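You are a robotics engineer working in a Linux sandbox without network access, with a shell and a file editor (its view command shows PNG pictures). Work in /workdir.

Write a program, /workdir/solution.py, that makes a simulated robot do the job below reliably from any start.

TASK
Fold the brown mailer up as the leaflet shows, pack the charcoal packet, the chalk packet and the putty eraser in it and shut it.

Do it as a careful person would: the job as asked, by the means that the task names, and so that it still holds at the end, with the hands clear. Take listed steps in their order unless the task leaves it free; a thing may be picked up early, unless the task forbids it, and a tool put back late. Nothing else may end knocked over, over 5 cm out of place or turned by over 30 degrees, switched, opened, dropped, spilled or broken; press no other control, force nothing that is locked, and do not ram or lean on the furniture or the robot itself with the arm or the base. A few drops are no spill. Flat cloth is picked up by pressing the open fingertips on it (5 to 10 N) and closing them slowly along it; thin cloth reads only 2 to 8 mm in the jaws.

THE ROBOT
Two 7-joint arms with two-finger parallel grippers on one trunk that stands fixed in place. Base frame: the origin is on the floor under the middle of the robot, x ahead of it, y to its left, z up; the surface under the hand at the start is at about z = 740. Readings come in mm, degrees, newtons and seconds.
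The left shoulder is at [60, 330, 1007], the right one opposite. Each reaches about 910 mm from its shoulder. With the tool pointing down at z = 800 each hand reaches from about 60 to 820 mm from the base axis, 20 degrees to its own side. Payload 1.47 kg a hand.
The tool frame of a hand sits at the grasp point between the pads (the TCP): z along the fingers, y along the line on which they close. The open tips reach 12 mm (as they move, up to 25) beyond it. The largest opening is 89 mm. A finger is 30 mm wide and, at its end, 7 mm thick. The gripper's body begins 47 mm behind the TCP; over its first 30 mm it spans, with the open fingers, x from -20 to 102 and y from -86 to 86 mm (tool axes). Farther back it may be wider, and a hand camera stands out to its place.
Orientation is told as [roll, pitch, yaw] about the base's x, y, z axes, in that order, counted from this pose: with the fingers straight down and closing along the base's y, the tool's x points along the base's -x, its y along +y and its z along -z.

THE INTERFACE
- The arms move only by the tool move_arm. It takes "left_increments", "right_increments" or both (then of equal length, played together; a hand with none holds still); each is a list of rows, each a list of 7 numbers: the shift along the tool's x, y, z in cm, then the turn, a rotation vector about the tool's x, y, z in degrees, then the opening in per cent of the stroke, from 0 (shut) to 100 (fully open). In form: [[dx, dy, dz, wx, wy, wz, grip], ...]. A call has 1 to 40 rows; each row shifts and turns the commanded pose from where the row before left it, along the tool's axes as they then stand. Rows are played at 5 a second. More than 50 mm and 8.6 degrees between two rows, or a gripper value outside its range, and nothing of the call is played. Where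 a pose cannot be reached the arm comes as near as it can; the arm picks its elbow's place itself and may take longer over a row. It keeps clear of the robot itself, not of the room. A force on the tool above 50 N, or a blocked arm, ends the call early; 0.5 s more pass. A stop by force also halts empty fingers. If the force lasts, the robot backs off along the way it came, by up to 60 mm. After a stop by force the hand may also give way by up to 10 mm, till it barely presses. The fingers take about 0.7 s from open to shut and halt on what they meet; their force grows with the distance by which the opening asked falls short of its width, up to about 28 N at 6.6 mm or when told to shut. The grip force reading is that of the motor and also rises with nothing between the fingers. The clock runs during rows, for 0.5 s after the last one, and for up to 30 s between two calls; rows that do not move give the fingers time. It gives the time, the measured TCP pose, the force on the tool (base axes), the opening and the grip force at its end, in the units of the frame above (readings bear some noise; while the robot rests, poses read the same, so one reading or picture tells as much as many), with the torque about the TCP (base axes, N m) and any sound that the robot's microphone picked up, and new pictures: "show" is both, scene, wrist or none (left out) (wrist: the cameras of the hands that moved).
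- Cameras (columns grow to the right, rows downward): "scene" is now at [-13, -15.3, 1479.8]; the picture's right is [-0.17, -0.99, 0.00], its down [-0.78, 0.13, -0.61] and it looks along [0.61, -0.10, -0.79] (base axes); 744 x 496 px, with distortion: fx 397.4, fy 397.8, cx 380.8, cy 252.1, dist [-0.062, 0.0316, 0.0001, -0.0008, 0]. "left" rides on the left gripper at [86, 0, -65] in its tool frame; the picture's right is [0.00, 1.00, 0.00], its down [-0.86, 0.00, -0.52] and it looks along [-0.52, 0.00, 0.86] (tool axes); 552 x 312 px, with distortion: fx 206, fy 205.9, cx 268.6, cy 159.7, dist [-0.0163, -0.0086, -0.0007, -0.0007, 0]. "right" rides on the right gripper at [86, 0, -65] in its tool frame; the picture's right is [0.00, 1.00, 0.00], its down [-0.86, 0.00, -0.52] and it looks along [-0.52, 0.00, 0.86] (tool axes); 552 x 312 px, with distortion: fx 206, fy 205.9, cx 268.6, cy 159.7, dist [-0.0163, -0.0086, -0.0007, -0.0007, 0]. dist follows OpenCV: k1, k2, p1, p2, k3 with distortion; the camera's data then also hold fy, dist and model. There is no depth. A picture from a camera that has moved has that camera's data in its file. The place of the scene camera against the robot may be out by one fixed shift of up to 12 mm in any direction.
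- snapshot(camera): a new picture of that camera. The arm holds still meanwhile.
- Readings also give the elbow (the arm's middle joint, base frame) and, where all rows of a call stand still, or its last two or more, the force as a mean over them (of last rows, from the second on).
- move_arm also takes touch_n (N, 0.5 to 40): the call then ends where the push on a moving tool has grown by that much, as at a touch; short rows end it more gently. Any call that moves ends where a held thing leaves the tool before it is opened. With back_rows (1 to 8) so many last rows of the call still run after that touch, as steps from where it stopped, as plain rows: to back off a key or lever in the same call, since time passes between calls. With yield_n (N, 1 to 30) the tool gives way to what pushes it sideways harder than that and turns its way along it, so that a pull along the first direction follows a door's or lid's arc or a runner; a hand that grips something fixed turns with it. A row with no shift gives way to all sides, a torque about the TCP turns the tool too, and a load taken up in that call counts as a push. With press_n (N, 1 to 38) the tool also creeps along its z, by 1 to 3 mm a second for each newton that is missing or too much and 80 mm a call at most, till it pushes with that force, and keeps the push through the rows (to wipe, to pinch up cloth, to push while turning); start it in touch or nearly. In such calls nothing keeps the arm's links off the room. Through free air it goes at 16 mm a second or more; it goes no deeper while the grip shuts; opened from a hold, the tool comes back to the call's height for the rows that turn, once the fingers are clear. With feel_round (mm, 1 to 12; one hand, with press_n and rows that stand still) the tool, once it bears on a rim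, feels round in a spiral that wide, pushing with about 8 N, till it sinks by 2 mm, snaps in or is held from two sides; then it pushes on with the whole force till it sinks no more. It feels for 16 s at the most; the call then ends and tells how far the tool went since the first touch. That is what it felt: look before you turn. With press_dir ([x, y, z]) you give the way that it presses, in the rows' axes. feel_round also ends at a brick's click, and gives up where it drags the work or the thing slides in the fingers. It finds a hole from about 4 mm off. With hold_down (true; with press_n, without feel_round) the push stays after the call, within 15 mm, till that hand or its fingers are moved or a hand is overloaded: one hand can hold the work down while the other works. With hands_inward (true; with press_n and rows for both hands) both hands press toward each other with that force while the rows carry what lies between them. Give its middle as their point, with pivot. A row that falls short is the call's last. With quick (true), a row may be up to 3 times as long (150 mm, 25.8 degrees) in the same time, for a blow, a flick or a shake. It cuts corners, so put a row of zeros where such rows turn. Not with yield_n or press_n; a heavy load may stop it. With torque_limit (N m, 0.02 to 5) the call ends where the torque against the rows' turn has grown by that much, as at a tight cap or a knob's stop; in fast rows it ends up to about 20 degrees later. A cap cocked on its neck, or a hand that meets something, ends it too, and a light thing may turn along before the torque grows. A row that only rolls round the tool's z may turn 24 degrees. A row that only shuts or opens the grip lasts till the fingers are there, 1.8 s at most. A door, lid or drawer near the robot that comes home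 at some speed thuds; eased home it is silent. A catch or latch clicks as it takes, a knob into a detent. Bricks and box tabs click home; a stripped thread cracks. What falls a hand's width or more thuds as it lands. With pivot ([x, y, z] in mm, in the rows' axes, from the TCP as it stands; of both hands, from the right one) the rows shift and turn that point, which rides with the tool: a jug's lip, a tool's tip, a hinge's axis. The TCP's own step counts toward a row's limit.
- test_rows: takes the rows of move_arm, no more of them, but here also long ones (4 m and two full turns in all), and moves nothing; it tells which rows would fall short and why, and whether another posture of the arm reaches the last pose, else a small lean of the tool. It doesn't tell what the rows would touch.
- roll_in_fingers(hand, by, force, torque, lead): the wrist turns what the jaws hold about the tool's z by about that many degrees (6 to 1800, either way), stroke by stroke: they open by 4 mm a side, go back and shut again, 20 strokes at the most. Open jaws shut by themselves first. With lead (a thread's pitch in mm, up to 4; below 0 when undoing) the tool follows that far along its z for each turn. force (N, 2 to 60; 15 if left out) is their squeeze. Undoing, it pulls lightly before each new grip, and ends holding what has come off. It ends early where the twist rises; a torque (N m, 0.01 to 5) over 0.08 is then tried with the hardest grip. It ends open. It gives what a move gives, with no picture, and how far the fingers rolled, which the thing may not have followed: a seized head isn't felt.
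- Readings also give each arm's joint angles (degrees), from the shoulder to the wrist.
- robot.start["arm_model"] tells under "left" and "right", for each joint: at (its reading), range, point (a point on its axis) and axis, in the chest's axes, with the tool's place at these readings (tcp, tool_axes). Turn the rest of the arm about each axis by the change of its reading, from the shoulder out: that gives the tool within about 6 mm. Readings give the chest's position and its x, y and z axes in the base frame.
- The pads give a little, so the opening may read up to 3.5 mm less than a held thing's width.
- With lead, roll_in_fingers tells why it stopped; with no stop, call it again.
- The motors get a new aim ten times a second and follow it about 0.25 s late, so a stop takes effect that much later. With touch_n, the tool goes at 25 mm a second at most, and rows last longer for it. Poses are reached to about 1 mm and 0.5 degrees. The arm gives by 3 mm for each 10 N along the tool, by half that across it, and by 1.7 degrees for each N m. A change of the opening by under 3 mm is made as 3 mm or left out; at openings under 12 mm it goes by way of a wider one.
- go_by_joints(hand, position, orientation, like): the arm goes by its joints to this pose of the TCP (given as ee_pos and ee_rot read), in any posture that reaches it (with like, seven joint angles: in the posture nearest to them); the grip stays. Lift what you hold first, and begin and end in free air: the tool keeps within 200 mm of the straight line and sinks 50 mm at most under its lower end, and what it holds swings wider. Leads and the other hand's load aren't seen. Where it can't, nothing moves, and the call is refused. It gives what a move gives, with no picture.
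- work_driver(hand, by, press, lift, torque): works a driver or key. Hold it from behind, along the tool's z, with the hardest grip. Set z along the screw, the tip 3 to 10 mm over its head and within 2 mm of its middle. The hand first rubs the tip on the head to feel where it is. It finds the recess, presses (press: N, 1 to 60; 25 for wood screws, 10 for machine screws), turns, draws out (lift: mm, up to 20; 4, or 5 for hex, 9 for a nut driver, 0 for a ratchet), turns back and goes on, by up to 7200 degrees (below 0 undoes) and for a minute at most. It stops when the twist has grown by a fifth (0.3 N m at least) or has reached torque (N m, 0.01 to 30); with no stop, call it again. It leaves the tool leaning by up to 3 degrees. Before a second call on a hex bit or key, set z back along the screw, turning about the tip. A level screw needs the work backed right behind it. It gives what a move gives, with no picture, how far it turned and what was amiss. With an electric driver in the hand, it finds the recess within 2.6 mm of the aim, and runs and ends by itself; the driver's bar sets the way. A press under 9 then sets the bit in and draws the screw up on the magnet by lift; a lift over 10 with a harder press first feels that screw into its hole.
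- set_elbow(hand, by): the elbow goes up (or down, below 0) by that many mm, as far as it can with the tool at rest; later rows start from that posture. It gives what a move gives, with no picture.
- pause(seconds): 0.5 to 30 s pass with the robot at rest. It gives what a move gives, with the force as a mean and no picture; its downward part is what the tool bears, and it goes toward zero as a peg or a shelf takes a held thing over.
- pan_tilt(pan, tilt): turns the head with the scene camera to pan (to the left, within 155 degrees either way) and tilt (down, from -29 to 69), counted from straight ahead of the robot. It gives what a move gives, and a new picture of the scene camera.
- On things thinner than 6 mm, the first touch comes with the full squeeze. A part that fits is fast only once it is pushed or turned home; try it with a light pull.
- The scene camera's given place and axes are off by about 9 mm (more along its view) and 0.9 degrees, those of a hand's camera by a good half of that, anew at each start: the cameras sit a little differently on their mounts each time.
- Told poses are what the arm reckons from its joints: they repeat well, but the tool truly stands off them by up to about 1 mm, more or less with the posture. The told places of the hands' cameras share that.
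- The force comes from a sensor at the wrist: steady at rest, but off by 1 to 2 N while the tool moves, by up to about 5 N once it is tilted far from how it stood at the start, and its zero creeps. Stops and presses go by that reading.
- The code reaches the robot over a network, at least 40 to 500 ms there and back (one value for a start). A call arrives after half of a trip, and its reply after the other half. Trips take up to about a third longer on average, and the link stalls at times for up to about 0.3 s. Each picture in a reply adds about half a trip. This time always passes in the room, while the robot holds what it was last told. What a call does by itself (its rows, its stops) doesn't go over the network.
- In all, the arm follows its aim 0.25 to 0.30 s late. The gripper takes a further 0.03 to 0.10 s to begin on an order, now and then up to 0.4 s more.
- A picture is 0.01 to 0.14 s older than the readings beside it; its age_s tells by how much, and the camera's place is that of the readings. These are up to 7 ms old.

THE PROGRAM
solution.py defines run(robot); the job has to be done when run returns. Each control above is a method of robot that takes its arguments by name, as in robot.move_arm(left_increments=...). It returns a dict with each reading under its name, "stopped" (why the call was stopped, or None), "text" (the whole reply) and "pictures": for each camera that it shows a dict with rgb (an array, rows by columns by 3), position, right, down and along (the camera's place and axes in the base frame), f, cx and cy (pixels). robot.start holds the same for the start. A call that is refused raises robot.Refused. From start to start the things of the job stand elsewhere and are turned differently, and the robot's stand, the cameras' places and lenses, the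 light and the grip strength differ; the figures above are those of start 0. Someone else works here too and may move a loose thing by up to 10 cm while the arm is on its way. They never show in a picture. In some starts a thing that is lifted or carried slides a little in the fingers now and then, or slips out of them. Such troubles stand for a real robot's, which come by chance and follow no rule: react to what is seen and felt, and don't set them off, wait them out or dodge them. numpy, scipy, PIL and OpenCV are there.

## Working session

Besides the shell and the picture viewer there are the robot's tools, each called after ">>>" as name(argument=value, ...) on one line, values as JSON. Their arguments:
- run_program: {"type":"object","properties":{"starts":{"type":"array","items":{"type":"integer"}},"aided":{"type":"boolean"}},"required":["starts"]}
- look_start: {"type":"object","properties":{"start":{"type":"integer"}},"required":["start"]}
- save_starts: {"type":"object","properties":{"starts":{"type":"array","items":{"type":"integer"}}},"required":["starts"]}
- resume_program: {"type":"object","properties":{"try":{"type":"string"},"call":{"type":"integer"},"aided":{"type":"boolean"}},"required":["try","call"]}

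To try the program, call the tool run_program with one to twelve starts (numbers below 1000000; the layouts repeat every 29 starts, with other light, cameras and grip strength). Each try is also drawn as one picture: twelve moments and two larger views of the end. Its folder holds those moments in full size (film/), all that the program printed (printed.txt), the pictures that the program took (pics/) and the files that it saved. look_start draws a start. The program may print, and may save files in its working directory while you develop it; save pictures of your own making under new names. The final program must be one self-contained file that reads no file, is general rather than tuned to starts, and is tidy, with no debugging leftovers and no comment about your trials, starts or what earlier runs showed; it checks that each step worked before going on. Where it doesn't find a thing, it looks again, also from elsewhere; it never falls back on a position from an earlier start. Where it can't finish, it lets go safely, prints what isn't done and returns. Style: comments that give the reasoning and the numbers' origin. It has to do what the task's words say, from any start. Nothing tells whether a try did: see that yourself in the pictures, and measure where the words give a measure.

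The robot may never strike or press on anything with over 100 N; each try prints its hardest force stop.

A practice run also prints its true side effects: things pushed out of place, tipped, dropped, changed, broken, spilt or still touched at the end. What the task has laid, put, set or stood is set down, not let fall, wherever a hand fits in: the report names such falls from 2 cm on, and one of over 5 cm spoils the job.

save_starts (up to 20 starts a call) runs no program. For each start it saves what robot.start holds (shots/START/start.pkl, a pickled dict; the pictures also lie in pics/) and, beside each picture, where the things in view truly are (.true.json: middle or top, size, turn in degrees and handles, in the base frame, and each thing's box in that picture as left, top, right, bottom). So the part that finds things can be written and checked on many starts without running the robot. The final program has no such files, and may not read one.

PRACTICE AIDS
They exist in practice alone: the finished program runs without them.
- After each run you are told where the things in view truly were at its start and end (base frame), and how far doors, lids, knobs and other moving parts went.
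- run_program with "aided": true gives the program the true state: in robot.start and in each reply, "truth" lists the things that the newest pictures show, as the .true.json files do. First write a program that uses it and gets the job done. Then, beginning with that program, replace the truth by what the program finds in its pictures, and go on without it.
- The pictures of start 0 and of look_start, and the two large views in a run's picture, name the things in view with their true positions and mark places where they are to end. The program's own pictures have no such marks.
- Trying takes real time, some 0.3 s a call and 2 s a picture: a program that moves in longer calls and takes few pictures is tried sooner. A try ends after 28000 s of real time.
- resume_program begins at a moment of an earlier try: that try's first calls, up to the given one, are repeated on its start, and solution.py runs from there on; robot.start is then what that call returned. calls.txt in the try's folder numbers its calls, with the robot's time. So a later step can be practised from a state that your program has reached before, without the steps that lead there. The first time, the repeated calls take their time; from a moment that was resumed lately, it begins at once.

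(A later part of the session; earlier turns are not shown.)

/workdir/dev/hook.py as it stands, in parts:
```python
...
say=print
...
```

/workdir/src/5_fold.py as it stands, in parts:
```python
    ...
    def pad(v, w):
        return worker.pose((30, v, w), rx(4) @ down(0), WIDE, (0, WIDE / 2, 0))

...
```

```bash
cd /workdir && cat src/2_vision.py src/4_survey.py
```

```text
# --------------------------------------------------------------------- seeing

def sample(image, points):
    """The image between its pixels, at an array of (column, row)."""
    grid = np.asarray(points, np.float32).reshape(len(points), -1, 2)
    values = cv2.remap(np.asarray(image, np.float32), grid, None, cv2.INTER_LINEAR)
    return values.reshape(np.shape(points)[:-1] + np.shape(image)[2:])


def fill(shape, polygons):
    mask = np.zeros(shape, np.uint8)
    for polygon in polygons:
        cv2.fillPoly(mask, [np.round(np.clip(polygon, -3e3, 3e3) * 16).astype(np.int32)], 1, shift=4)
    return mask


def disc(radius):
    return cv2.getStructuringElement(cv2.MORPH_ELLIPSE, (2 * radius + 1,) * 2)


class View:
    """One picture, with its pixels sorted into card, table and anything else.

    Colour is judged by log(R/G) and log(B/G), which a shadow leaves alone, and
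    counted from the table's green in the same picture, which takes out the
    camera's colour cast. Card then lies near (0.35, -0.15), and whatever is
    white, grey or black near (0.17, 0.11)."""

    def __init__(self, picture, error):
        self.picture = picture
        self.error = error  # of the camera's mount: shift (mm), turn (degrees), in its own axes
        self.axes = np.array([picture['right'], picture['down'], picture['along']], float).T
        self.rgb = cv2.GaussianBlur(np.asarray(picture['rgb'], np.float32), (0, 0), 0.7) + 4
        red, blue = (np.log(self.rgb[..., i] / self.rgb[..., 1]) for i in (0, 2))
        greenness = np.clip(-0.1 - red - blue, 0, 0.2) * (red < 0.05)
        counts, reds, blues = np.histogram2d(red.ravel(), blue.ravel(), 60, [(-.5, .1), (-.4, .2)],
                                             weights=greenness.ravel())
        i, j = np.unravel_index(cv2.GaussianBlur(counts, (0, 0), 2.5).argmax(), counts.shape)
        self.red, self.blue = red - reds[i:i + 2].mean(), blue - blues[j:j + 2].mean()
        self.table = (np.abs(self.red + 0.02) < 0.12) & (np.abs(self.blue + 0.03) < 0.11)
        self.card = (self.red > 0.24) & (self.red < 0.62) & (self.blue < -0.03)

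    def camera(self):
        return (self.picture['position'] + self.axes @ self.error[:3],
                self.axes @ Rotation.from_rotvec(self.error[3:], degrees=True).as_matrix())

    def project(self, points):
        position, axes = self.camera()
        local = (np.asarray(points, float) - position) @ axes
        # Far outside the picture the lens formula would fold back into it.
        x, y = (np.clip(local[..., i] / np.maximum(local[..., 2], 1), -1.6, 1.6) for i in (0, 1))
        p = self.picture
        k1, k2, p1, p2, k3 = p.get('dist', (0,) * 5)
        r2 = x * x + y * y
        radial = 1 + r2 * (k1 + r2 * (k2 + r2 * k3))
        x, y = (x * radial + 2 * p1 * x * y + p2 * (r2 + 2 * x * x),
                y * radial + 2 * p2 * x * y + p1 * (r2 + 2 * y * y))
        return np.stack([p['f'] * x + p['cx'], p.get('fy', p['f']) * y + p['cy']], -1)

    def silhouette(self, mailer):
        return fill(self.card.shape, [self.project(face) for face in mailer.faces()])

    def cast(self, points, z):
        """Where the camera's rays through the points meet the level z."""
        position, _ = self.camera()
        rays = np.asarray(points, float) - position
        return position + rays * ((z - position[2]) / np.minimum(rays[..., 2:], -1e-3))

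    def ground(self, z):
        """Where each pixel's ray meets the level z, with the lens's distortion left out."""
        position, axes = self.camera()
        p = self.picture
        rows, columns = np.indices(self.card.shape)
        rays = np.stack(np.broadcast_arrays(columns - p['cx'], rows - p['cy'], p['f']), -1)
        return self.cast(position + rays @ axes.T, z)


class Chart:
    """A level grid to look at pictures from above: rows run along x, columns along y."""

    def __init__(self, middle, half_size, pitch):
        self.corner, self.pitch = np.array(middle[:2]) - half_size, pitch
        x, y = (self.corner[i] + np.arange(0, 2 * half_size[i], pitch) for i in (0, 1))
        self.points = np.stack(np.broadcast_arrays(x[:, None], y[None, :], middle[2]), -1)

    def warp(self, view, image):
        return sample(image, view.project(self.points))

    def cells(self, points):
        return ((np.asarray(points)[..., :2] - self.corner) / self.pitch)[..., ::-1]

    def place(self, cells):
        return self.corner + np.asarray(cells)[..., ::-1] * self.pitch


def search_mailer(view, guess, radius, turns):
    """The place and heading, to a few mm, at which the mailer's silhouette
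    covers most card and is ringed by most table."""
    span = 340  # the blank ends 300 mm from the middle of its base
    whole = Chart(guess.origin, np.full(2, span + radius), 4)
    stamp = Chart(guess.origin, np.full(2, span), 4)
    evidence = whole.warp(view, view.card * 1. - view.table)
    best, best_score = None, -np.inf
    for angle in turns:
        trial = Mailer(guess.origin, guess.yaw + angle, guess.angles)
        inside = fill(stamp.points.shape[:2],
                      [stamp.cells(view.cast(face, guess.origin[2])) for face in trial.faces()])
        pattern = 2. * inside - cv2.dilate(inside, disc(5))
        scores = cv2.matchTemplate(evidence, pattern.astype(np.float32), cv2.TM_CCORR)
        _, score, _, cell = cv2.minMaxLoc(scores)
        if score > best_score:
            trial.origin[:2] = whole.place(cell) + span
            best, best_score = trial, score
    return best


def match_edges(view, mailer, reach):
    """Pair the model's silhouette edges with steps from card to table, up to
    reach pixels away. Gives the samples' numbers, their places on the blank,
    the edges' normals in the picture and how far along these the steps lie.
    Close to a camera, where the model's own faults look large, the last two are scaled down."""
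    which = np.arange(len(EDGE_PANEL))
    low, high, ahead = (view.project(edge_points(mailer, which, EDGE_PLACE + extra))
                        for extra in (0, UP * CARD, EDGE_DIRECTION))
    normal = (ahead - low) @ [[0, 1], [-1, 0]]
    normal /= np.linalg.norm(normal, axis=1, keepdims=True) + 1e-9
    mask = view.silhouette(mailer)
    normal[sample(mask, low + 3 * normal) > sample(mask, low - 3 * normal)] *= -1
    # Of the two rims of a cut edge, the outer one makes the silhouette.
    upper = ((high - low) * normal).sum(1) > 0
    pixel = np.where(upper[:, None], high, low)

    def across(image, offsets):
        return sample(image, pixel[:, None] + normal[:, None] * np.array(offsets)[:, None])

    clear = (across(mask, (1.7, 3, 4.5)).max(1) < 0.5) & (across(mask, (-1.5, -3)).min(1) > 0.5)
    offsets = np.arange(-reach - 3, reach + 3.1, 0.5)
    card, table, red = (across(image, offsets) for image in (view.card, view.table, view.red))
    # A step has card 2.5 to 3 px before it, table as far behind it, and passes
    # the colour half way between the two in its middle.
    n = len(offsets) - 12
    half = (red[:, :n] + red[:, 12:]) / 2
    before, after = red[:, 6:n + 6] - half, red[:, 7:n + 7] - half
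    step = ((card[:, :n] + card[:, 1:n + 1] > 1) & (table[:, 11:n + 11] + table[:, 12:] > 1)
            & (before >= 0) & (after < 0))
    found = offsets[6:n + 6] + 0.5 * before / np.maximum(before - after, 1e-6)
    nearest = np.where(step, np.abs(found), np.inf).argmin(1)
    keep = clear & step.any(1)
    distance = (pixel * normal).sum(1) + found[which, nearest]
    places = EDGE_PLACE + upper[:, None] * UP * CARD
    scale = np.minimum(np.linalg.norm(edge_points(mailer, which, places) - view.camera()[0], axis=1) / 280, 1)
    return which[keep], places[keep], (normal * scale[:, None])[keep], (distance * scale)[keep]


Fit = namedtuple('Fit', 'mailers count spread sigma')


def fit_mailers(sightings, creases=None, errors=(), reaches=(8, 5, 3, 2, 2)):
    """Lay the model's edges onto those in the pictures (Gauss-Newton, with
    outliers weighted down).

    sightings: (mailer, its views) for each place at which it was seen.
    creases: the angles to fit as well, each with how unsure it is.
    errors: camera errors to fit as well (in place), each with how unsure it is.
    Gives the fitted mailers, the number of edge points that agree, their spread
    in pixels, and how unsure the first mailer's x, y, yaw and creases remain."""
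    creases = creases or {}
    mailers = [mailer.copy() for mailer, _ in sightings]
    unknowns = []  # (container, key, uncertainty)
    for mailer in mailers:
        unknowns += [(mailer.origin, 0, 15), (mailer.origin, 1, 15), (vars(mailer), 'yaw', 6)]
        for name, unsure in creases.items():
            mailer.angles.setdefault(name, 0)
            unknowns.append((mailer.angles, name, unsure))
    unknowns += [(error, i, unsure[i // 3]) for error, unsure in errors for i in range(6)]
    prior = np.array([where[key] for where, key, _ in unknowns], float)
    stiffness = np.array([unsure for _, _, unsure in unknowns], float) ** -2

    def misses():
        return np.concatenate([
            (view.project(edge_points(mailer, which, places)) * normal).sum(1) - distance
            for mailer, view, (which, places, normal, distance) in pairs])

    for reach in reaches:
        pairs = [(mailer, view, match_edges(view, mailer, reach))
                 for mailer, (_, views) in zip(mailers, sightings) for view in views]
        miss = misses()
        slopes = np.empty((len(miss), len(unknowns)))
        for i, (where, key, _) in enumerate(unknowns):
            where[key] += 0.05
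            slopes[:, i] = (misses() - miss) / 0.05
            where[key] -= 0.05
        drift = np.array([where[key] for where, key, _ in unknowns]) - prior
        change = np.zeros(len(unknowns))
        for scale in np.geomspace(reach, 0.7, 6):
            # Neighbouring points err alike, so each counts as good to 1 px only.
            weights = 1 / (1 + ((miss + slopes @ change) / scale) ** 2)
            system = slopes.T * weights @ slopes + np.diag(stiffness)
            change = -np.linalg.solve(system, slopes.T @ (weights * miss) + stiffness * drift)
        for (where, key, _), amount in zip(unknowns, change):
            where[key] += amount
    left = np.abs(miss + slopes @ change)
    sigma = dict(zip(['x', 'y', 'yaw', *creases], np.sqrt(np.diag(np.linalg.inv(system)))))
    return Fit(mailers, int((left < 1.2).sum()), np.median(left) if len(left) else np.inf, sigma)


# ---------------------------------------------- finding and placing the mailer

TABLE = 740.  # the stated height of the table
SHOULDERS = {LEFT: (60, 330), RIGHT: (60, -330)}  # as stated
# How far a camera may sit off its stated place (mm) and axes (degrees), as stated.
UNSURE = {'scene': (12, 0.7), 'right': (4, 0.5), 'left': (4, 0.5)}


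def mismatch(view, mailer):
    """The share of the mailer's silhouette in which the picture shows table.
    A hand in the way does not count, as it is not green."""
    inside = cv2.erode(view.silhouette(mailer), disc(2)) > 0
    return view.table[inside].mean() if inside.any() else 0.


def agrees(fit, views):
    return fit.count >= 40 and fit.spread < 0.8 and mismatch(views[0], fit.mailers[0]) < 0.04


def look(cell, creases=None, cameras=('scene', 'right', 'left')):
    """Bring the mailer's place up to date, and these creases (name: how unsure)."""
    for _ in range(3):
        views = [cell.view(camera) for camera in cameras]
        fit = fit_mailers([(cell.mailer, views)], creases)
        if not agrees(fit, views):
            # Somebody may have moved it, by up to 10 cm.
            guess = search_mailer(views[0], cell.mailer, 140, np.arange(-45, 46, 3))
            fit = fit_mailers([(guess, views)], creases)
        if agrees(fit, views):
            cell.mailer = fit.mailers[0]
            return fit
    raise Trouble('the mailer is not where or as it should be')


def gauge(cell, name, angles, creases=None):
    """Of these angles for a crease, the one at which the silhouettes hold most card and least
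    table. Wood looks like card, so card counts only with bare table behind it. The first
    angle is the one aimed at; another has to be better by more than blur could make it."""
    views = [cell.view(camera) for camera in ('scene', 'right', 'left')]
    evidence = [view.card * cell.room.is_bare(view.ground(TABLE)) - view.table for view in views]
    # The stroke may have shifted the mailer; the edges of its other panels tell by how much.
    cell.mailer.angles[name] = angles[0]
    cell.mailer = fit_mailers([(cell.mailer, views)], creases).mailers[0]

    def content(angle):
        trial = Mailer(cell.mailer.origin, cell.mailer.yaw, {**cell.mailer.angles, name: angle})
        pixels = sum((view.silhouette(trial) * score).sum() for view, score in zip(views, evidence))
        return pixels + 40 * (angle == angles[0])

    cell.mailer.angles[name] = max(angles, key=content)
    return cell.mailer.angles[name]


def find_blank(cell):
    """Search the table for the flat blank; turn the head further if it is not there."""
    for pan in (5, 30, -20):
        cell.call('pan_tilt', pan=pan, tilt=58)
        view = cell.view('scene')
        anywhere = Mailer((*(rz(pan) @ (430, 100, 0))[:2], TABLE), 0)
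        guess = search_mailer(view, anywhere, 400, np.arange(0, 360, 4))
        view.error[:] = 0
        fit = fit_mailers([(guess, [view])], errors=[(view.error, UNSURE['scene'])])
        if agrees(fit, [view]):
            cell.mailer = fit.mailers[0]
            cell.mailer.yaw = wrap(cell.mailer.yaw)
            return view
    raise Trouble('no flat mailer in sight')


def calibrate(cell):
    """Learn how the three cameras really sit, with the blank as the target: a
    hand camera's error turns with the hand, the blank does not. Gives the scene views."""
    x, y, z = cell.mailer.origin
    frame = Mailer((np.clip(x, 380, 470), np.clip(y, 60, 220), z), -90)
    views, scenes = [], []
    for tip, camera in (((135, 50, 150), 90), ((135, -30, 130), -90), ((190, -20, 190), 0)):
        for hand in cell.hands.values():
            hand.swing(hand.pose(tip, down(camera), WIDE, frame=frame))
        views += [cell.view(hand.name) for hand in cell.hands.values()]
        scenes.append(cell.view('scene'))
    for error in cell.errors.values():
        error[:] = 0
    # Until then the scene camera may be 35 mm out, so the hands' cameras go first.
    guess = search_mailer(views[-1], cell.mailer, 140, np.arange(-45, 46, 3))
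    errors = [(cell.errors[camera], unsure) for camera, unsure in UNSURE.items()]
    guess = fit_mailers([(guess, views)], errors=errors[1:], reaches=(14, 10, 6, 3)).mailers[0]
    fit = fit_mailers([(guess, views + scenes)], errors=errors, reaches=(14, 10, 6, 3, 2, 2))
    cell.mailer = fit.mailers[0]
    if fit.spread > 0.5 or max(mismatch(view, cell.mailer) for view in views + scenes) > 0.04:
        raise Trouble('the pictures of the blank do not agree')
    return scenes


class Room:
    """How far each place on the table is from its edge and from the things on it."""

    def __init__(self, views, mailer):
        self.chart = Chart((550, 150, mailer.origin[2]), np.array([450, 750]), 4)
        # Free is what any picture shows as table or blank; the arms moved in between.
        free = np.any([self.chart.warp(view, view.table | (view.silhouette(mailer) > 0)) > 0.5
                       for view in views], axis=0).astype(np.uint8)
        free = cv2.morphologyEx(free, cv2.MORPH_CLOSE, disc(2))
        green = np.any([self.chart.warp(view, view.table) > 0.5 for view in views], axis=0)
        green = cv2.morphologyEx(green.astype(np.uint8), cv2.MORPH_OPEN, disc(4))
        _, labels, stats, _ = cv2.connectedComponentsWithStats(green)
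        top = (labels > 0) & (stats[labels, cv2.CC_STAT_AREA] > stats[1:, cv2.CC_STAT_AREA].max() / 5)
        top = fill(free.shape, [cv2.convexHull(cv2.findNonZero(top.astype(np.uint8)))[:, 0]])
        things = cv2.morphologyEx(cv2.erode(top, disc(3)) & (1 - free), cv2.MORPH_OPEN, disc(3))
        self.from_edge, self.from_things = (self.depth(mask) for mask in (top, 1 - things))

    def depth(self, mask):
        inside, outside = (cv2.distanceTransform(m, cv2.DIST_L2, 5) for m in (mask, 1 - mask))
        return (inside - outside) * self.chart.pitch

    def is_bare(self, points):
        bare = np.minimum(self.from_edge, self.from_things) > 12
        return sample(bare, self.chart.cells(points).clip(-9, 9e3))

    @staticmethod
    def spots(places, points):
        """For each place (x, y, yaw) of the mailer, where these points (u, v) of it lie."""
        angles = np.radians(places[:, 2:])
        spots = places[:, :1] + 1j * places[:, 1:2] + np.exp(1j * angles) * (np.array(points) @ (1, 1j))
        return np.stack([spots.real, spots.imag], -1)

    def least(self, distances, places, points):
        columns, rows = np.round(self.chart.cells(self.spots(places, points))).astype(int).T
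        return distances[rows.clip(0, len(distances) - 1), columns.clip(0, distances.shape[1] - 1)].min(0)

    def best_place(self, wish, on_table, clear, wrists):
        """The place nearest the wish (x, y) that has the points on_table on the table, the
        points clear 15 mm from other things, and the wrists 195 mm from the left shoulder,
        which the arms keep away from. A missing mm weighs 10 of distance."""
        places = np.stack(np.meshgrid(np.arange(300, 560, 5.), np.arange(0, 340, 5.),
                                      np.arange(-110, -69, 5.)), -1).reshape(-1, 3)
        from_shoulder = np.linalg.norm(self.spots(places, wrists) - SHOULDERS[LEFT], axis=2).min(1)
        cost = (np.linalg.norm((places - (*wish, -90)) * (3, 1, 8), axis=1)
                + 10 * np.maximum(8 - self.least(self.from_edge, places, on_table), 0)
                + 10 * np.maximum(15 - self.least(self.from_things, places, clear), 0)
                + 10 * np.maximum(195 - from_shoulder, 0))
        return places[cost.argmin()]

    def route(self, start, end, outline):
        """Places from start to end, by the one detour that best keeps the outline off other things."""
        detours = np.stack(np.meshgrid(np.arange(-80, 81, 20.), np.arange(-80, 81, 20.),
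                                       np.array([-0.4, 0, 0.4]) * (end - start)[2]), -1).reshape(-1, 3)
        share = np.linspace(0, 1, 9)[1:, None]
        routes = start + share * (end - start) + (1 - np.abs(2 * share - 1)) * detours[:, None]
        gaps = self.least(self.from_things, routes.reshape(-1, 3), outline).reshape(len(routes), -1)
        cost = np.linalg.norm(detours, axis=1) + 5 * np.maximum(12 - gaps, 0).sum(1)
        return routes[cost.argmin()]


def outline_of(mailer):
    """The rim of the panels that lie flat, as points (u, v)."""
    points = mailer.from_base(edge_points(mailer, slice(None), EDGE_PLACE))
    return points[points[:, 2] < 25, :2][::3]


def slide(cell, target, spot, creases=None):
    """Drag the mailer to the target (x, y, yaw) under two fingertips, pressed on
    its side flaps at u = +-spot: they grip the card better than the table does.
    It lags behind them, hence several pulls; the strokes allow for what is left."""
    hands = cell.hands.values()
    # Close to the robot, an upright hand would fold its arm too tightly.
    axes = lean(90, np.interp(min(cell.mailer.origin[0], target[0]), (300, 420), (18, 0)), 180)

    def here():
        return np.array([*cell.mailer.origin[:2], cell.mailer.yaw])

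    def over(hand, w, place=None):
        x, y, yaw = here() if place is None else place
        return hand.pose((spot, 0, w), axes, frame=Mailer((x, y, cell.mailer.origin[2]), yaw))

    def arrived():
        return np.linalg.norm((here() - target) * (1, 1, 3)) < 10

    if arrived():
        return
    for hand in hands:
        hand.prepare(over(hand, 110), over(hand, CARD), over(hand, CARD, target), over(hand, 110, target))
    cell.move({hand: [over(hand, 110), over(hand, 50)] for hand in hands})
    look(cell, creases)
    for _ in range(4):
        route = cell.room.route(here(), target, outline_of(cell.mailer))
        cell.move({hand: [over(hand, 50), over(hand, CARD + 3)] for hand in hands}, 10)
        cell.move({hand: [hand.aim] * 6 for hand in hands}, press_n=8)
        cell.move({hand: [over(hand, hand.tip()[2], place) for place in route] for hand in hands},
                  8, press_n=8)
        cell.mailer.origin[:2], cell.mailer.yaw = target[:2], target[2]
        cell.move({hand: [over(hand, 50)] for hand in hands}, 10)
        look(cell, creases)
        for hand in hands:
            hand.sync()
        if arrived():
            break
    for hand in hands:
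        hand.withdraw((0, 0, 60))


def survey(cell):
    """Clear the view, find the blank, calibrate on it and lay it square to the robot."""
    for hand in cell.hands.values():
        hand.swing(Pose(np.array([380., 60 - 480 * hand.side, TABLE + 260]), down(0), WIDE))
    scenes = [find_blank(cell), *calibrate(cell)]
    cell.room = Room(scenes, cell.mailer)
    outline = outline_of(cell.mailer)
    # A fingertip has to stand before the front wall, and a hand has to pass behind the tuck.
    target = cell.room.best_place((450, 120), [*outline, (30, -142)],
                                  [*outline, *((u, 305) for u in range(-200, 81, 40))], [(30, -225)])
    slide(cell, target, 130)
```

View /workdir/runs/089_start86/film.png

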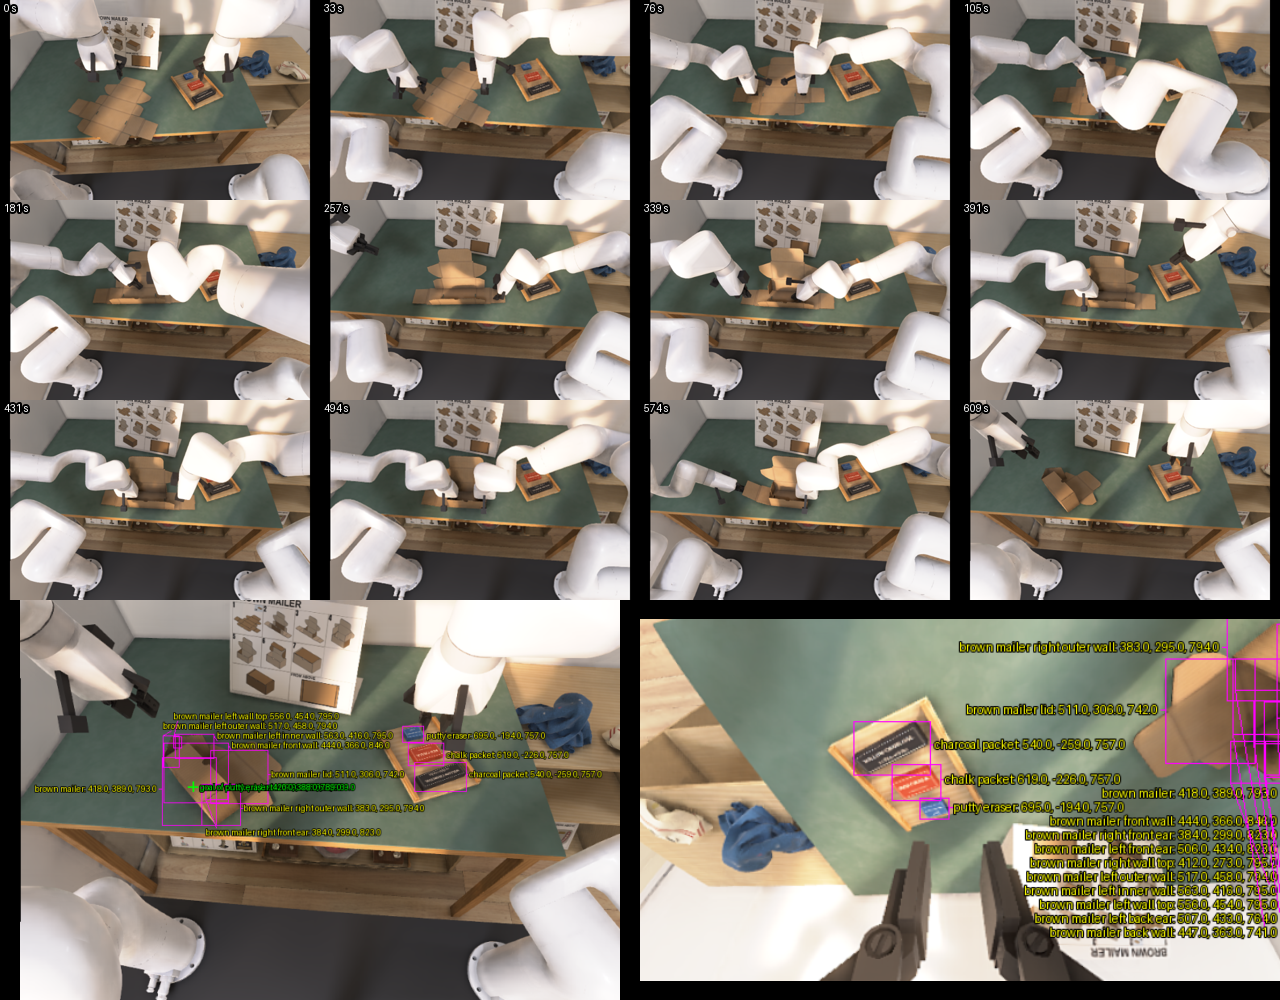

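```bash
cd /workdir && ls runs/089_start86 runs/089_start86/film; ls runs/089_start86/pics | tail -40; sed -n 245,300p runs/089_start86/calls.txt; cat dev/hook.py; cat b.sh
```

```text
runs/089_start86:
calls.txt
film
film.png
pics
printed.txt
solution.py

runs/089_start86/film:
00_0s.png
01_33s.png
02_76s.png
03_105s.png
04_181s.png
05_257s.png
06_339s.png
07_391s.png
08_431s.png
09_494s.png
10_574s.png
11_609s.png
264_right.json
264_right.png
265_left.json
265_left.png
284_scene.json
284_scene.png
285_right.json
285_right.png
286_left.json
286_left.png
305_scene.json
305_scene.png
306_right.json
306_right.png
307_left.json
307_left.png
315_scene.json
315_scene.png
316_right.json
316_right.png
317_left.json
317_left.png
328_scene.json
328_scene.png
329_right.json
329_right.png
330_left.json
330_left.png
331_scene.json
331_scene.png
332_right.json
332_right.png
333_left.json
333_left.png
334_scene.json
334_scene.png
335_right.json
335_right.png
336_left.json
336_left.png
245 490.8 s move_arm
246 493.9 s move_arm
247 496.2 s move_arm
248 497.5 s move_arm
249 500.9 s move_arm
250 502.4 s move_arm
251 504.3 s move_arm
252 507.6 s move_arm
253 509.1 s move_arm
254 513.6 s go_by_joints
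255 513.8 s test_rows
256 516.1 s move_arm
257 516.3 s snapshot
258 516.5 s snapshot
259 516.8 s snapshot
260 520.3 s move_arm
261 521.8 s move_arm
262 523.3 s move_arm
263 530.8 s go_by_joints
264 531.0 s test_rows
265 533.2 s move_arm
266 534.2 s move_arm
267 539.7 s move_arm
268 541.6 s move_arm
269 543.9 s move_arm
270 545.8 s move_arm
271 548.1 s move_arm
272 549.9 s move_arm
273 551.6 s move_arm
274 552.6 s go_by_joints
275 552.8 s test_rows
276 555.3 s move_arm
277 555.4 s snapshot
278 555.7 s snapshot
279 555.9 s snapshot
280 559.4 s move_arm
281 561.0 s move_arm
282 563.7 s go_by_joints
283 563.9 s test_rows
284 566.0 s move_arm
285 571.5 s move_arm
286 574.0 s move_arm
287 574.2 s snapshot
288 574.4 s snapshot
289 574.7 s snapshot
290 579.2 s move_arm
291 585.7 s move_arm
292 587.2 s move_arm
293 589.5 s move_arm
294 591.5 s move_arm
295 593.9 s move_arm
296 595.8 s move_arm
297 596.9 s go_by_joints
298 597.0 s test_rows
299 599.5 s move_arm
300 599.6 s snapshot

# ======================================================= DEV ONLY (not in the final file)
import pickle,time,traceback
np.set_printoptions(precision=1,suppress=True,linewidth=220)
say=print
def print(*a):
    with open('log.txt','a') as f: say(*a,file=f)
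    if DEV.get('loud') or 'TROUBLE' in str(a) or 'again' in str(a) or 'Trouble' in str(a): say(*a)
PIV={'back wall':(0,51.5),'front wall':(0,-51.5),'left outer wall':(-93.2,0),'right outer wall':(93.2,0)}
KEY={'back wall':'back','front wall':'front','lid':'lid','tuck flap':'tuck'}
for _n,_s in(('right',1),('left',-1)):
    for _a,_b in(('outer wall','outer'),('wall top','top'),('inner wall','inner'),('back ear','back ear'),('front ear','front ear'),('lid wing','wing')): KEY[f'{_n} {_a}']=(_b,_s)
def short(k): return k[0].upper() if isinstance(k,str) else 'RL'[k[1]<0]+''.join(w[0] for w in k[0].split())
DEV=dict(n=0,T={},quiet=False,t0=time.time())
def truth_mailer():
    T=DEV['T']
    if 'brown mailer' not in T: return None
    m=T['brown mailer']; ang={KEY[k]:T[k]['now'] for k in KEY if k in T}
    P=[(p,T[k]['pivot'][:2]) for k,p in PIV.items() if k in T]+[((0,0),m['centre'][:2])]
    A,B=np.array([p[0] for p in P],float),np.array([p[1] for p in P],float); a=A-A.mean(0); b=B-B.mean(0)
    yaw=np.degrees(np.arctan2((a[:,0]*b[:,1]-a[:,1]*b[:,0]).sum(),(a*b).sum())) if len(A)>2 else m['yaw']
    return Mailer([*(B.mean(0)-rz(yaw)[:2,:2]@A.mean(0)),740.],yaw,ang)
def angs(A): return ' '.join(f'{short(k)}{v:.0f}' for k,v in A.items() if abs(v)>=1.5)
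def log(cell,tag,*hands):
    t=truth_mailer()
    print(f"[{DEV['n']}] {tag}",*[f'{h.name[0]}{h.tip()}F{h.force()}' for h in hands],(angs(t.angles)+f" d{cell.mailer.from_base(t.origin)[:2]} {wrap(t.yaw-cell.mailer.yaw):.1f}") if t and cell.mailer else '')
class Spy:
    def __init__(s,r): s.r=r; s.start=r.start; s.Refused=r.Refused
    def __getattr__(s,k):
        def f(**a):
            DEV['n']+=1
            try: rep=getattr(s.r,k)(**a)
            except s.r.Refused as e: print('   refused',k,str(e)[:150]); raise
            if 'truth' in rep and rep.get('pictures') and 'scene' in rep['pictures']: DEV['T']={t['name'].replace('brown mailer ',''):t for t in rep['truth']}
            for l in rep['text'].split('\n'):
                if not l.startswith(('time:','left_','right_','chest','head pan','left joints allow','right joints allow','stops so far','taken')) and 'as was asked' not in l and not (k=='test_rows' and OKTEXT in l): print(f"   >{DEV['n']}",k[:4],l[:230])
            return rep
        return f
OKTEXT='every row is in reach'
_look=look
def look(cell,*a,**k):
    try: fit=_look(cell,*a,**k)
    except Trouble: log(cell,'LOOK FAILED'); raise
    t=truth_mailer(); bad=' '.join(f'{short(n)}~{cell.mailer.angles[n]:.0f}' for n in fit.sigma if n not in('x','y','yaw') and t and abs(cell.mailer.angles[n]-t.angles.get(n,0))>3)
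    if not DEV['quiet']: log(cell,f'look n{fit.count} s{fit.spread:.2f} {bad} |')
    return fit
def save(cell,tag):
    pickle.dump(dict(n=DEV['n'],errors=cell.errors,mailer=(cell.mailer.origin,cell.mailer.yaw,cell.mailer.angles),room=cell.room and {k:(vars(v) if k=='chart' else v) for k,v in vars(cell.room).items()},aims={s:tuple(h.aim) for s,h in cell.hands.items()}),open(f'state_{tag}.pkl','wb'))
    print(f"== {tag} done at call {DEV['n']} t={cell.reply['time']:.0f}s real={time.time()-DEV['t0']:.0f}s")
def load(robot,path):
    if 'arm_model' not in robot.start: robot.start['arm_model']=pickle.load(open('/workdir/shots/27/start.pkl','rb'))['arm_model']
    cell=Cell(Spy(robot)); d=pickle.load(open(f'/workdir/runs/{path}.pkl','rb')); DEV['n']=d['n']
    cell.errors=d['errors']; cell.mailer=Mailer(*d['mailer']); cell.room=Room.__new__(Room); vars(cell.room).update(d['room']); c=Chart.__new__(Chart); vars(c).update(d['room']['chart']); cell.room.chart=c
    for s,h in cell.hands.items(): h.aim=Pose(*d['aims'][s])
    return cell
def traced(name,*sides):
    f=globals()[name]
    def g(cell,*a,**k):
        r=f(cell,*a,**k); cell.view('scene'); DEV['n']+=0; log(cell,name,*cell.hands.values()); return r
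    globals()[name]=g
def steps(cell,*names):
    table=dict(zip(ALL,STEPS))
    for n in names:
        what,step=table[n]
        def wrapped(cell):
            try: step(cell)
            except Trouble as e:
                cell.view('scene'); log(cell,f'TROUBLE {e} @ '+' < '.join(f'{f.name}:{f.lineno}' for f in traceback.extract_tb(e.__traceback__)[:0:-1]),*cell.hands.values()); raise
        if not accomplish(cell,what,wrapped): say('GAVE UP',n); return
        save(cell,n)
    say('ALL DONE')
_wait=Cell.wait
def wait(cell,s):
    _wait(cell,s)
    if not DEV['quiet']: cell.view('scene'); log(cell,'held',*cell.hands.values())
Cell.wait=wait
def good_err(good,b):
    t=DEV['T'].get(good.name)
    if b is None: return 'None'
    yaw=np.degrees(np.arctan2(b.axes[1,0],b.axes[0,0]))-(90 if good.size[0]<good.size[1] else 0)
    if not t: return f'{b.centre} {yaw:.0f}'
    return f"err{b.centre-t['centre']} {wrap(yaw-t['yaw'],180):.1f} pitch{np.degrees(np.arcsin(b.axes[2,0])):.1f}/{t['tilt']}"
_fit_good=fit_good
def fit_good(cell,view,good,guess,free):
    b=_fit_good(cell,view,good,guess,free)
    if not DEV['quiet']:
        if DEV.get('aided'): cell.view('scene')
        print(f"[{DEV['n']}] fit {good.name[:5]} {free} {good_err(good,b)}", b and cell.mailer.from_base(b.centre))
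    return b
_gauge=gauge
def gauge(cell,name,angles,creases=None):
    views=[]; _v=cell.view; cell.view=lambda c:(views.append(_v(c)),views[-1])[1]
    try: a=_gauge(cell,name,angles,creases)
    finally: del cell.view
    ev=[v.card*cell.room.is_bare(v.ground(TABLE))-v.table for v in views]
    S=np.array([[(v.silhouette(Mailer(cell.mailer.origin,cell.mailer.yaw,{**cell.mailer.angles,name:x}))*e).sum() for v,e in zip(views,ev)] for x in angles]); S-=S[0]
    log(cell,f'gauge {short(name)}={a} '+' '.join(f'{x}:'+'/'.join(f'{y:.0f}' for y in r) for x,r in list(zip(angles,S))[1:4])+' |'); return a
_grip=Hand.grip
def grip(self,o):
    w=_grip(self,o)
    if w>o+1 or self.reading('grip_force')>2: print(f"[{DEV['n']}] grip {self.name[0]} {o:.0f} -> {w:.1f} {float(self.reading('grip_force')):.0f}N")
    return w
Hand.grip=grip
ALL=('survey','front','back','room','ears','right','left','chalk','eraser','charcoal','tuck','lwing','rwing','lid')
_swing=Hand.swing
def swing(self,pose,path=()):
    a=np.radians(self.reading('joint angles')); _swing(self,pose,path); b=np.radians(self.reading('joint angles'))
    if not self.cell.room: return
    m=self.cell.mailer; P=edge_points(m,slice(None),EDGE_PLACE); best=1e9
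    for t in np.linspace(0,1,30):
        p,R,J,_=self.chain.forward(a+t*(b-a)); pts=np.array([(0,45,12),(0,-45,12),(0,0,24),(100,0,-70),(0,80,-55),(0,-80,-55),(-55,0,-90)])@R.T+p
        if p[2]<min(self.chain.forward(a)[0][2],self.chain.forward(b)[0][2])-55: return
        best=min(best,np.linalg.norm(pts[:,None]-P,axis=2).min(),np.linalg.norm(J[3:,None]-P,axis=2).min()-50)
    if best<70: print(f"[{DEV['n']}] swing {self.name[0]} clearance {best:.0f} dq{np.degrees(b-a)}")
Hand.swing=swing
_look2=look
def look(cell,*a,**k):
    m=cell.mailer.copy(); fit=_look2(cell,*a,**k); d=m.from_base(cell.mailer.origin)[:2]; y=wrap(cell.mailer.yaw-m.yaw)
    if np.hypot(*d)>5 or abs(y)>2.5: print(f'      MOVED {d} {y:.1f}')
    return fit
def dropper(cell,good,u):
    "pick the good up and let it fall in passing at this u"
    hand=cell.hands[RIGHT]; look(cell); o=pick_up(cell,good,find_good(cell,good,True),9)
    try:
        hand.go(holding_at(good,o,28),holding_at(good,aloft(cell,good,230,37)),step=25,holding=True)
        hand.go(holding_at(good,aloft(cell,good,230)),holding_at(good,aloft(cell,good,u)),step=25,holding=True)
        hand.grip(good.size[1]+8)
    except Trouble as e: print('real slip',e)
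    hand.sync(); hand.go(rise(hand)); leave_box(hand); goods(cell,f'dropped {good.name} at {u}')
def goods(cell,tag):
    cell.view('scene'); cell.view('right'); m=truth_mailer() or cell.mailer
    say(f"[{DEV['n']}]",tag,*[f"{g.name[:5]}{m.from_base(t['centre'])} y{wrap(t['yaw']-m.yaw,180):.0f} t{t['tilt']}" for g in GOODS for t in [DEV['T'].get(g.name)] if t],'box',cell.mailer.from_base(m.origin)[:2])
_drag=nudge
def nudge(cell,good,block,goal):
    say('drag from',cell.mailer.from_base(block.centre),'to',goal); _drag(cell,good,block,goal); h=cell.hands[RIGHT]; goods(cell,f'dragged tip{h.tip()} F{h.force()}')
_postures=Hand.postures
def postures(self,path):
    r=_postures(self,path)
    if not r or r[0][0]>8: print(f"[{DEV['n']}] STRAIN {self.name[0]} {r[0][0] if r else -1:.0f}",' < '.join(f.name for f in traceback.extract_stack()[-3:-7:-1]))
    return r
Hand.postures=postures
#!/bin/bash
# ./b.sh <<E def run... E  : dev build;  ./b.sh final : final build
cd /workdir
if [ "$1" = final ]; then cat src/*.py > solution.py; else cat src/*.py dev/hook.py - > solution.py; fi
python3 -m py_compile solution.py && rm -rf __pycache__
```

```bash
cd /workdir && ls runs/089_start86/pics | grep png | tail -30 | tr '\n' ' '; cat > /tmp/m.py <<'E'
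import sys,cv2,numpy as np
out=sys.argv[1]; ims=[cv2.imread(p) for p in sys.argv[3:]]; n=int(sys.argv[2])
W=620; ims=[cv2.resize(i,(W,int(i.shape[0]*W/i.shape[1]))) for i in ims]; H=max(i.shape[0] for i in ims)
ims=[np.pad(i,((0,H-i.shape[0]),(0,0),(0,0))) for i in ims]
while len(ims)%n: ims.append(ims[0]*0)
cv2.imwrite(out,np.vstack([np.hstack(ims[i:i+n]) for i in range(0,len(ims),n)]))
E
cd runs/089_start86/pics; python3 /tmp/m.py /tmp/a.png 2 263_scene.png 264_right.png 284_scene.png 285_right.png 305_scene.png 307_left.png; cat 263_scene.json | head -c 600
```

```text
241_scene.png 242_right.png 243_left.png 247_scene.png 248_right.png 249_left.png 255_scene.png 256_right.png 257_left.png 263_scene.png 264_right.png 265_left.png 284_scene.png 285_right.png 286_left.png 305_scene.png 306_right.png 307_left.png 315_scene.png 316_right.png 317_left.png 328_scene.png 329_right.png 330_left.png 331_scene.png 332_right.png 333_left.png 334_scene.png 335_right.png 336_left.png {"position": [-20.4, 7.0, 1470.8], "right": [0.0859, -0.9963, 0.0], "down": [-0.8456, -0.0729, -0.5288], "along": [0.5269, 0.0454, -0.8487], "f": 402.9, "cx": 380.8, "cy": 252.1, "fy": 403.3, "dist": [-0.062, 0.0316, 0.0001, -0.0008, 0], "model": "radial", "age_s": 0.047}
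```

View /tmp/a.png

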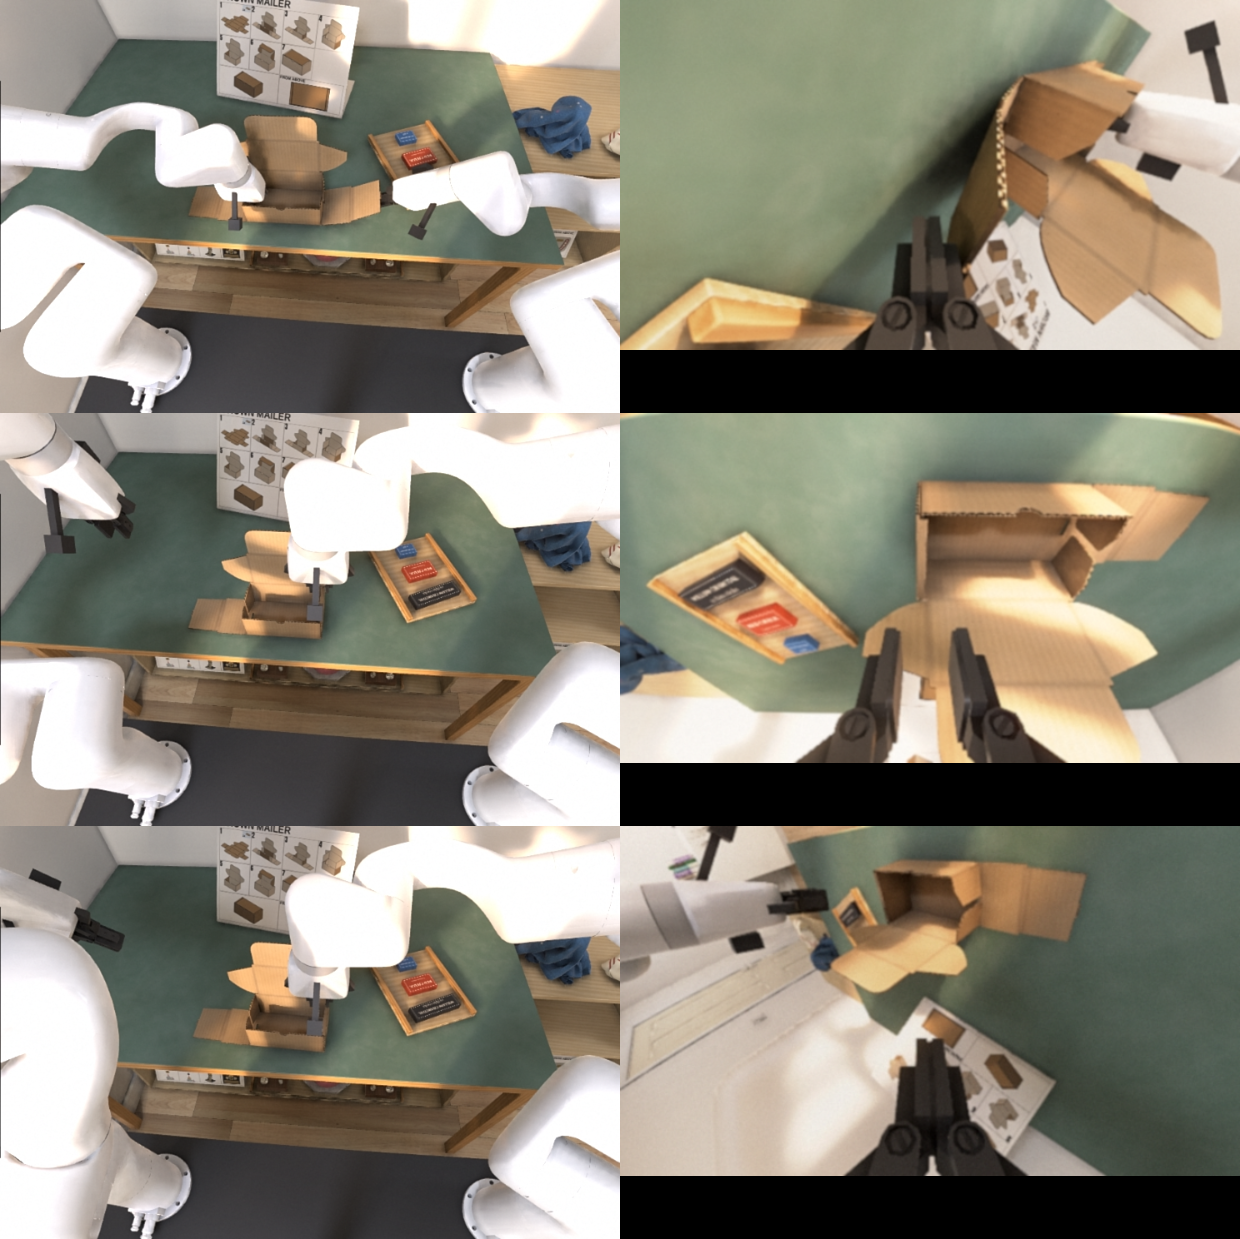

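```bash
cd /workdir && ./b.sh <<'E'
def run(robot):
    r=robot.start
    def show(r,tag):
        say(tag,r['time'],r['stopped'],'R',r['right_ee_pos'],r['right_ee_rot'],r['right_contact_force'],r['right_ft_torque'],r['right_joint angles'],r['right_elbow'],'w',r['right_grip_width'],'\n   L',r['left_ee_pos'],r['left_ee_rot'],r['left_contact_force'],r['left_joint angles'],r['left_elbow'])
    say(r['text'][:1500])
    show(r,'start')
    robot.snapshot(camera='scene'); robot.snapshot(camera='right'); robot.snapshot(camera='left')
E
```

```text
(no output)
```

>>> resume_program(try="089_start86", call=265, aided=true)

```text
start 86: the program ran to its end; ended at 534 s after 3 calls; force stops 0; side effects: none; picture: runs/090_start86/film.png
truly, at the start (base frame, mm): brown mailer middle [435.0, 245.0, 741.0], turned -113.0 degrees; charcoal packet middle [540.0, -259.0, 757.0], turned 116.0 degrees; brown mailer inside top [439.0, 243.0, 743.0], turned -113.0 degrees; chalk packet middle [619.0, -226.0, 757.0], turned 113.0 degrees; putty eraser middle [695.0, -194.0, 757.0], turned 109.0 degrees; brown mailer right outer wall middle [385.0, 125.0, 741.0], turned to -0.0 degrees (shut 90.0, open 0.0); brown mailer right back ear middle [471.0, 107.0, 741.0], turned to 0.0 degrees (shut 90.0, open 0.0); brown mailer back wall middle [516.0, 211.0, 741.0], turned to -0.0 degrees (shut 90.0, open 0.0); brown mailer right wall top middle [369.0, 88.0, 741.0], turned to 0.0 degrees (shut 90.0, open 0.0); brown mailer right front ear middle [312.0, 174.0, 741.0], turned to -0.0 degrees (shut 90.0, open 0.0); brown mailer front wall middle [354.0, 279.0, 741.0], turned to -0.0 degrees (shut 90.0, open 0.0); brown mailer right inner wall middle [354.0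, 52.0, 741.0], turned to 0.0 degrees (shut 90.0, open 0.0); brown mailer right lid wing middle [553.0, 77.0, 741.0], turned to 0.0 degrees (shut 90.0, open 0.0); brown mailer lid middle [596.0, 177.0, 741.0], turned to -0.0 degrees (shut 90.0, open 0.0); goods board middle [615.0, -228.0, 750.0], turned 113.0 degrees; brown mailer left back ear middle [558.0, 315.0, 741.0], turned to 0.0 degrees (shut 90.0, open 0.0)
truly, at the end (base frame, mm): brown mailer middle [449.0, 120.0, 741.0], turned -91.0 degrees; charcoal packet middle [540.0, -259.0, 757.0], turned 116.0 degrees; brown mailer inside top [453.0, 119.0, 743.0], turned -91.0 degrees; chalk packet middle [619.0, -226.0, 757.0], turned 113.0 degrees; putty eraser middle [695.0, -194.0, 757.0], turned 109.0 degrees; brown mailer right wall top middle [447.0, 29.0, 815.0], turned to 85.2 degrees (shut 90.0, open 0.0); brown mailer right lid wing middle [501.0, 9.0, 863.0], turned to 0.1 degrees (shut 90.0, open 0.0); brown mailer right inner wall middle [447.0, 33.0, 779.0], turned to 94.2 degrees (shut 90.0, open 0.0); brown mailer right outer wall middle [447.0, 26.0, 778.0], turned to 89.6 degrees (shut 90.0, open 0.0); brown mailer right front ear middle [417.0, 30.0, 777.0], turned to 89.4 degrees (shut 90.0, open 0.0); brown mailer lid middle [504.0, 118.0, 864.0], turned to 0.4 degrees (shut 90.0, open 0.0); brown mailer front wall middle [396.0, 121.0, 778.0], turned to 88.2 degrees (shut 90.0, open 0.0); brown mailer back wall middle [502.0, 118.0, 778.0], turned to 88.2 degrees (shut 90.0, open 0.0); brown mailer tuck flap middle [506.0, 118.0, 947.0], turned to -0.0 degrees (shut 90.0, open 0.0); brown mailer left front ear middle [421.0, 213.0, 777.0], turned to 83.7 degrees (shut 90.0, open 0.0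); brown mailer left back ear middle [481.0, 213.0, 777.0], turned to 78.0 degrees (shut 90.0, open 0.0)
truly, parts that move: brown mailer right outer wall turns from 90 (shut) to 0 (open) degrees: -0 at the start, -0 to 90.3 on the way, 89.6 at the end; brown mailer right back ear turns from 90 (shut) to 0 (open) degrees: 0 at the start, -1.4 to 138.4 on the way, 89.4 at the end; brown mailer back wall turns from 90 (shut) to 0 (open) degrees: -0 at the start, -0 to 88.2 on the way, 88.2 at the end; brown mailer right wall top turns from 90 (shut) to 0 (open) degrees: 0 at the start, -0.3 to 96.6 on the way, 85.2 at the end; brown mailer right front ear turns from 90 (shut) to 0 (open) degrees: -0 at the start, -0.4 to 151.1 on the way, 89.4 at the end; brown mailer front wall turns from 90 (shut) to 0 (open) degrees: -0 at the start, -0 to 134.1 on the way, 88.2 at the end; brown mailer right inner wall turns from 90 (shut) to 0 (open) degrees: 0 at the start, 0 to 109 on the way, 94.2 at the end; brown mailer right lid wing turns from 90 (shut) to 0 (open) degrees: 0 at the start, 0 to 0.1 on the way, 0.1 at the end
time: 533.2
left_ee_pos: [401.7, 400.0, 1076.7]
left_ee_rot: [-45.1, -15.2, -0.3]
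left_contact_force: [0.0, -2.3, 1.1]
left_ft_torque: [0.34, 0.04, 0.07]
left_grip_width: 0.0
left_grip_force: 16.3
left_joint angles: [88.7, 23.7, -138.5, 122.6, 50.9, 108.1, 118.5]
left_elbow: [97.1, 249.0, 1290.9]
right_ee_pos: [441.2, 33.1, 856.7]
right_ee_rot: [0.1, -14.8, 0.0]
right_contact_force: [0.2, 0.3, 0.4]
right_ft_torque: [-0.07, 0.05, -0.02]
right_grip_width: 0.0
right_grip_force: 16.1
right_joint angles: [-20.5, 41.5, 76.8, 118.8, -64.9, 59.0, -90.7]
right_elbow: [268.1, -352.9, 1219.0]
right joints allow a turn about the tool's z of: [290.0, -90.0]
chest position: [0.0, -0.0, 1007.2]
chest axes: [[1.0, 0.0, 0.0], [0.0, 1.0, 0.0], [0.0, 0.0, 1.0]]
head pan, tilt: [4.9, 58.1]
stopped in row 7 (right hand): the held thing left the tool; the commanded pose is now the measured one
start 533.2 stopped in row 7 (right hand): the held thing left the tool; the commanded pose is now the measured one R [441.2, 33.1, 856.7] [0.1, -14.8, 0.0] [0.2, 0.3, 0.4] [-0.07, 0.05, -0.02] [-20.5, 41.5, 76.8, 118.8, -64.9, 59.0, -90.7] [268.1, -352.9, 1219.0] w 0.0 
   L [401.7, 400.0, 1076.7] [-45.1, -15.2, -0.3] [0.0, -2.3, 1.1] [88.7, 23.7, -138.5, 122.6, 50.9, 108.1, 118.5] [97.1, 249.0, 1290.9]
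```

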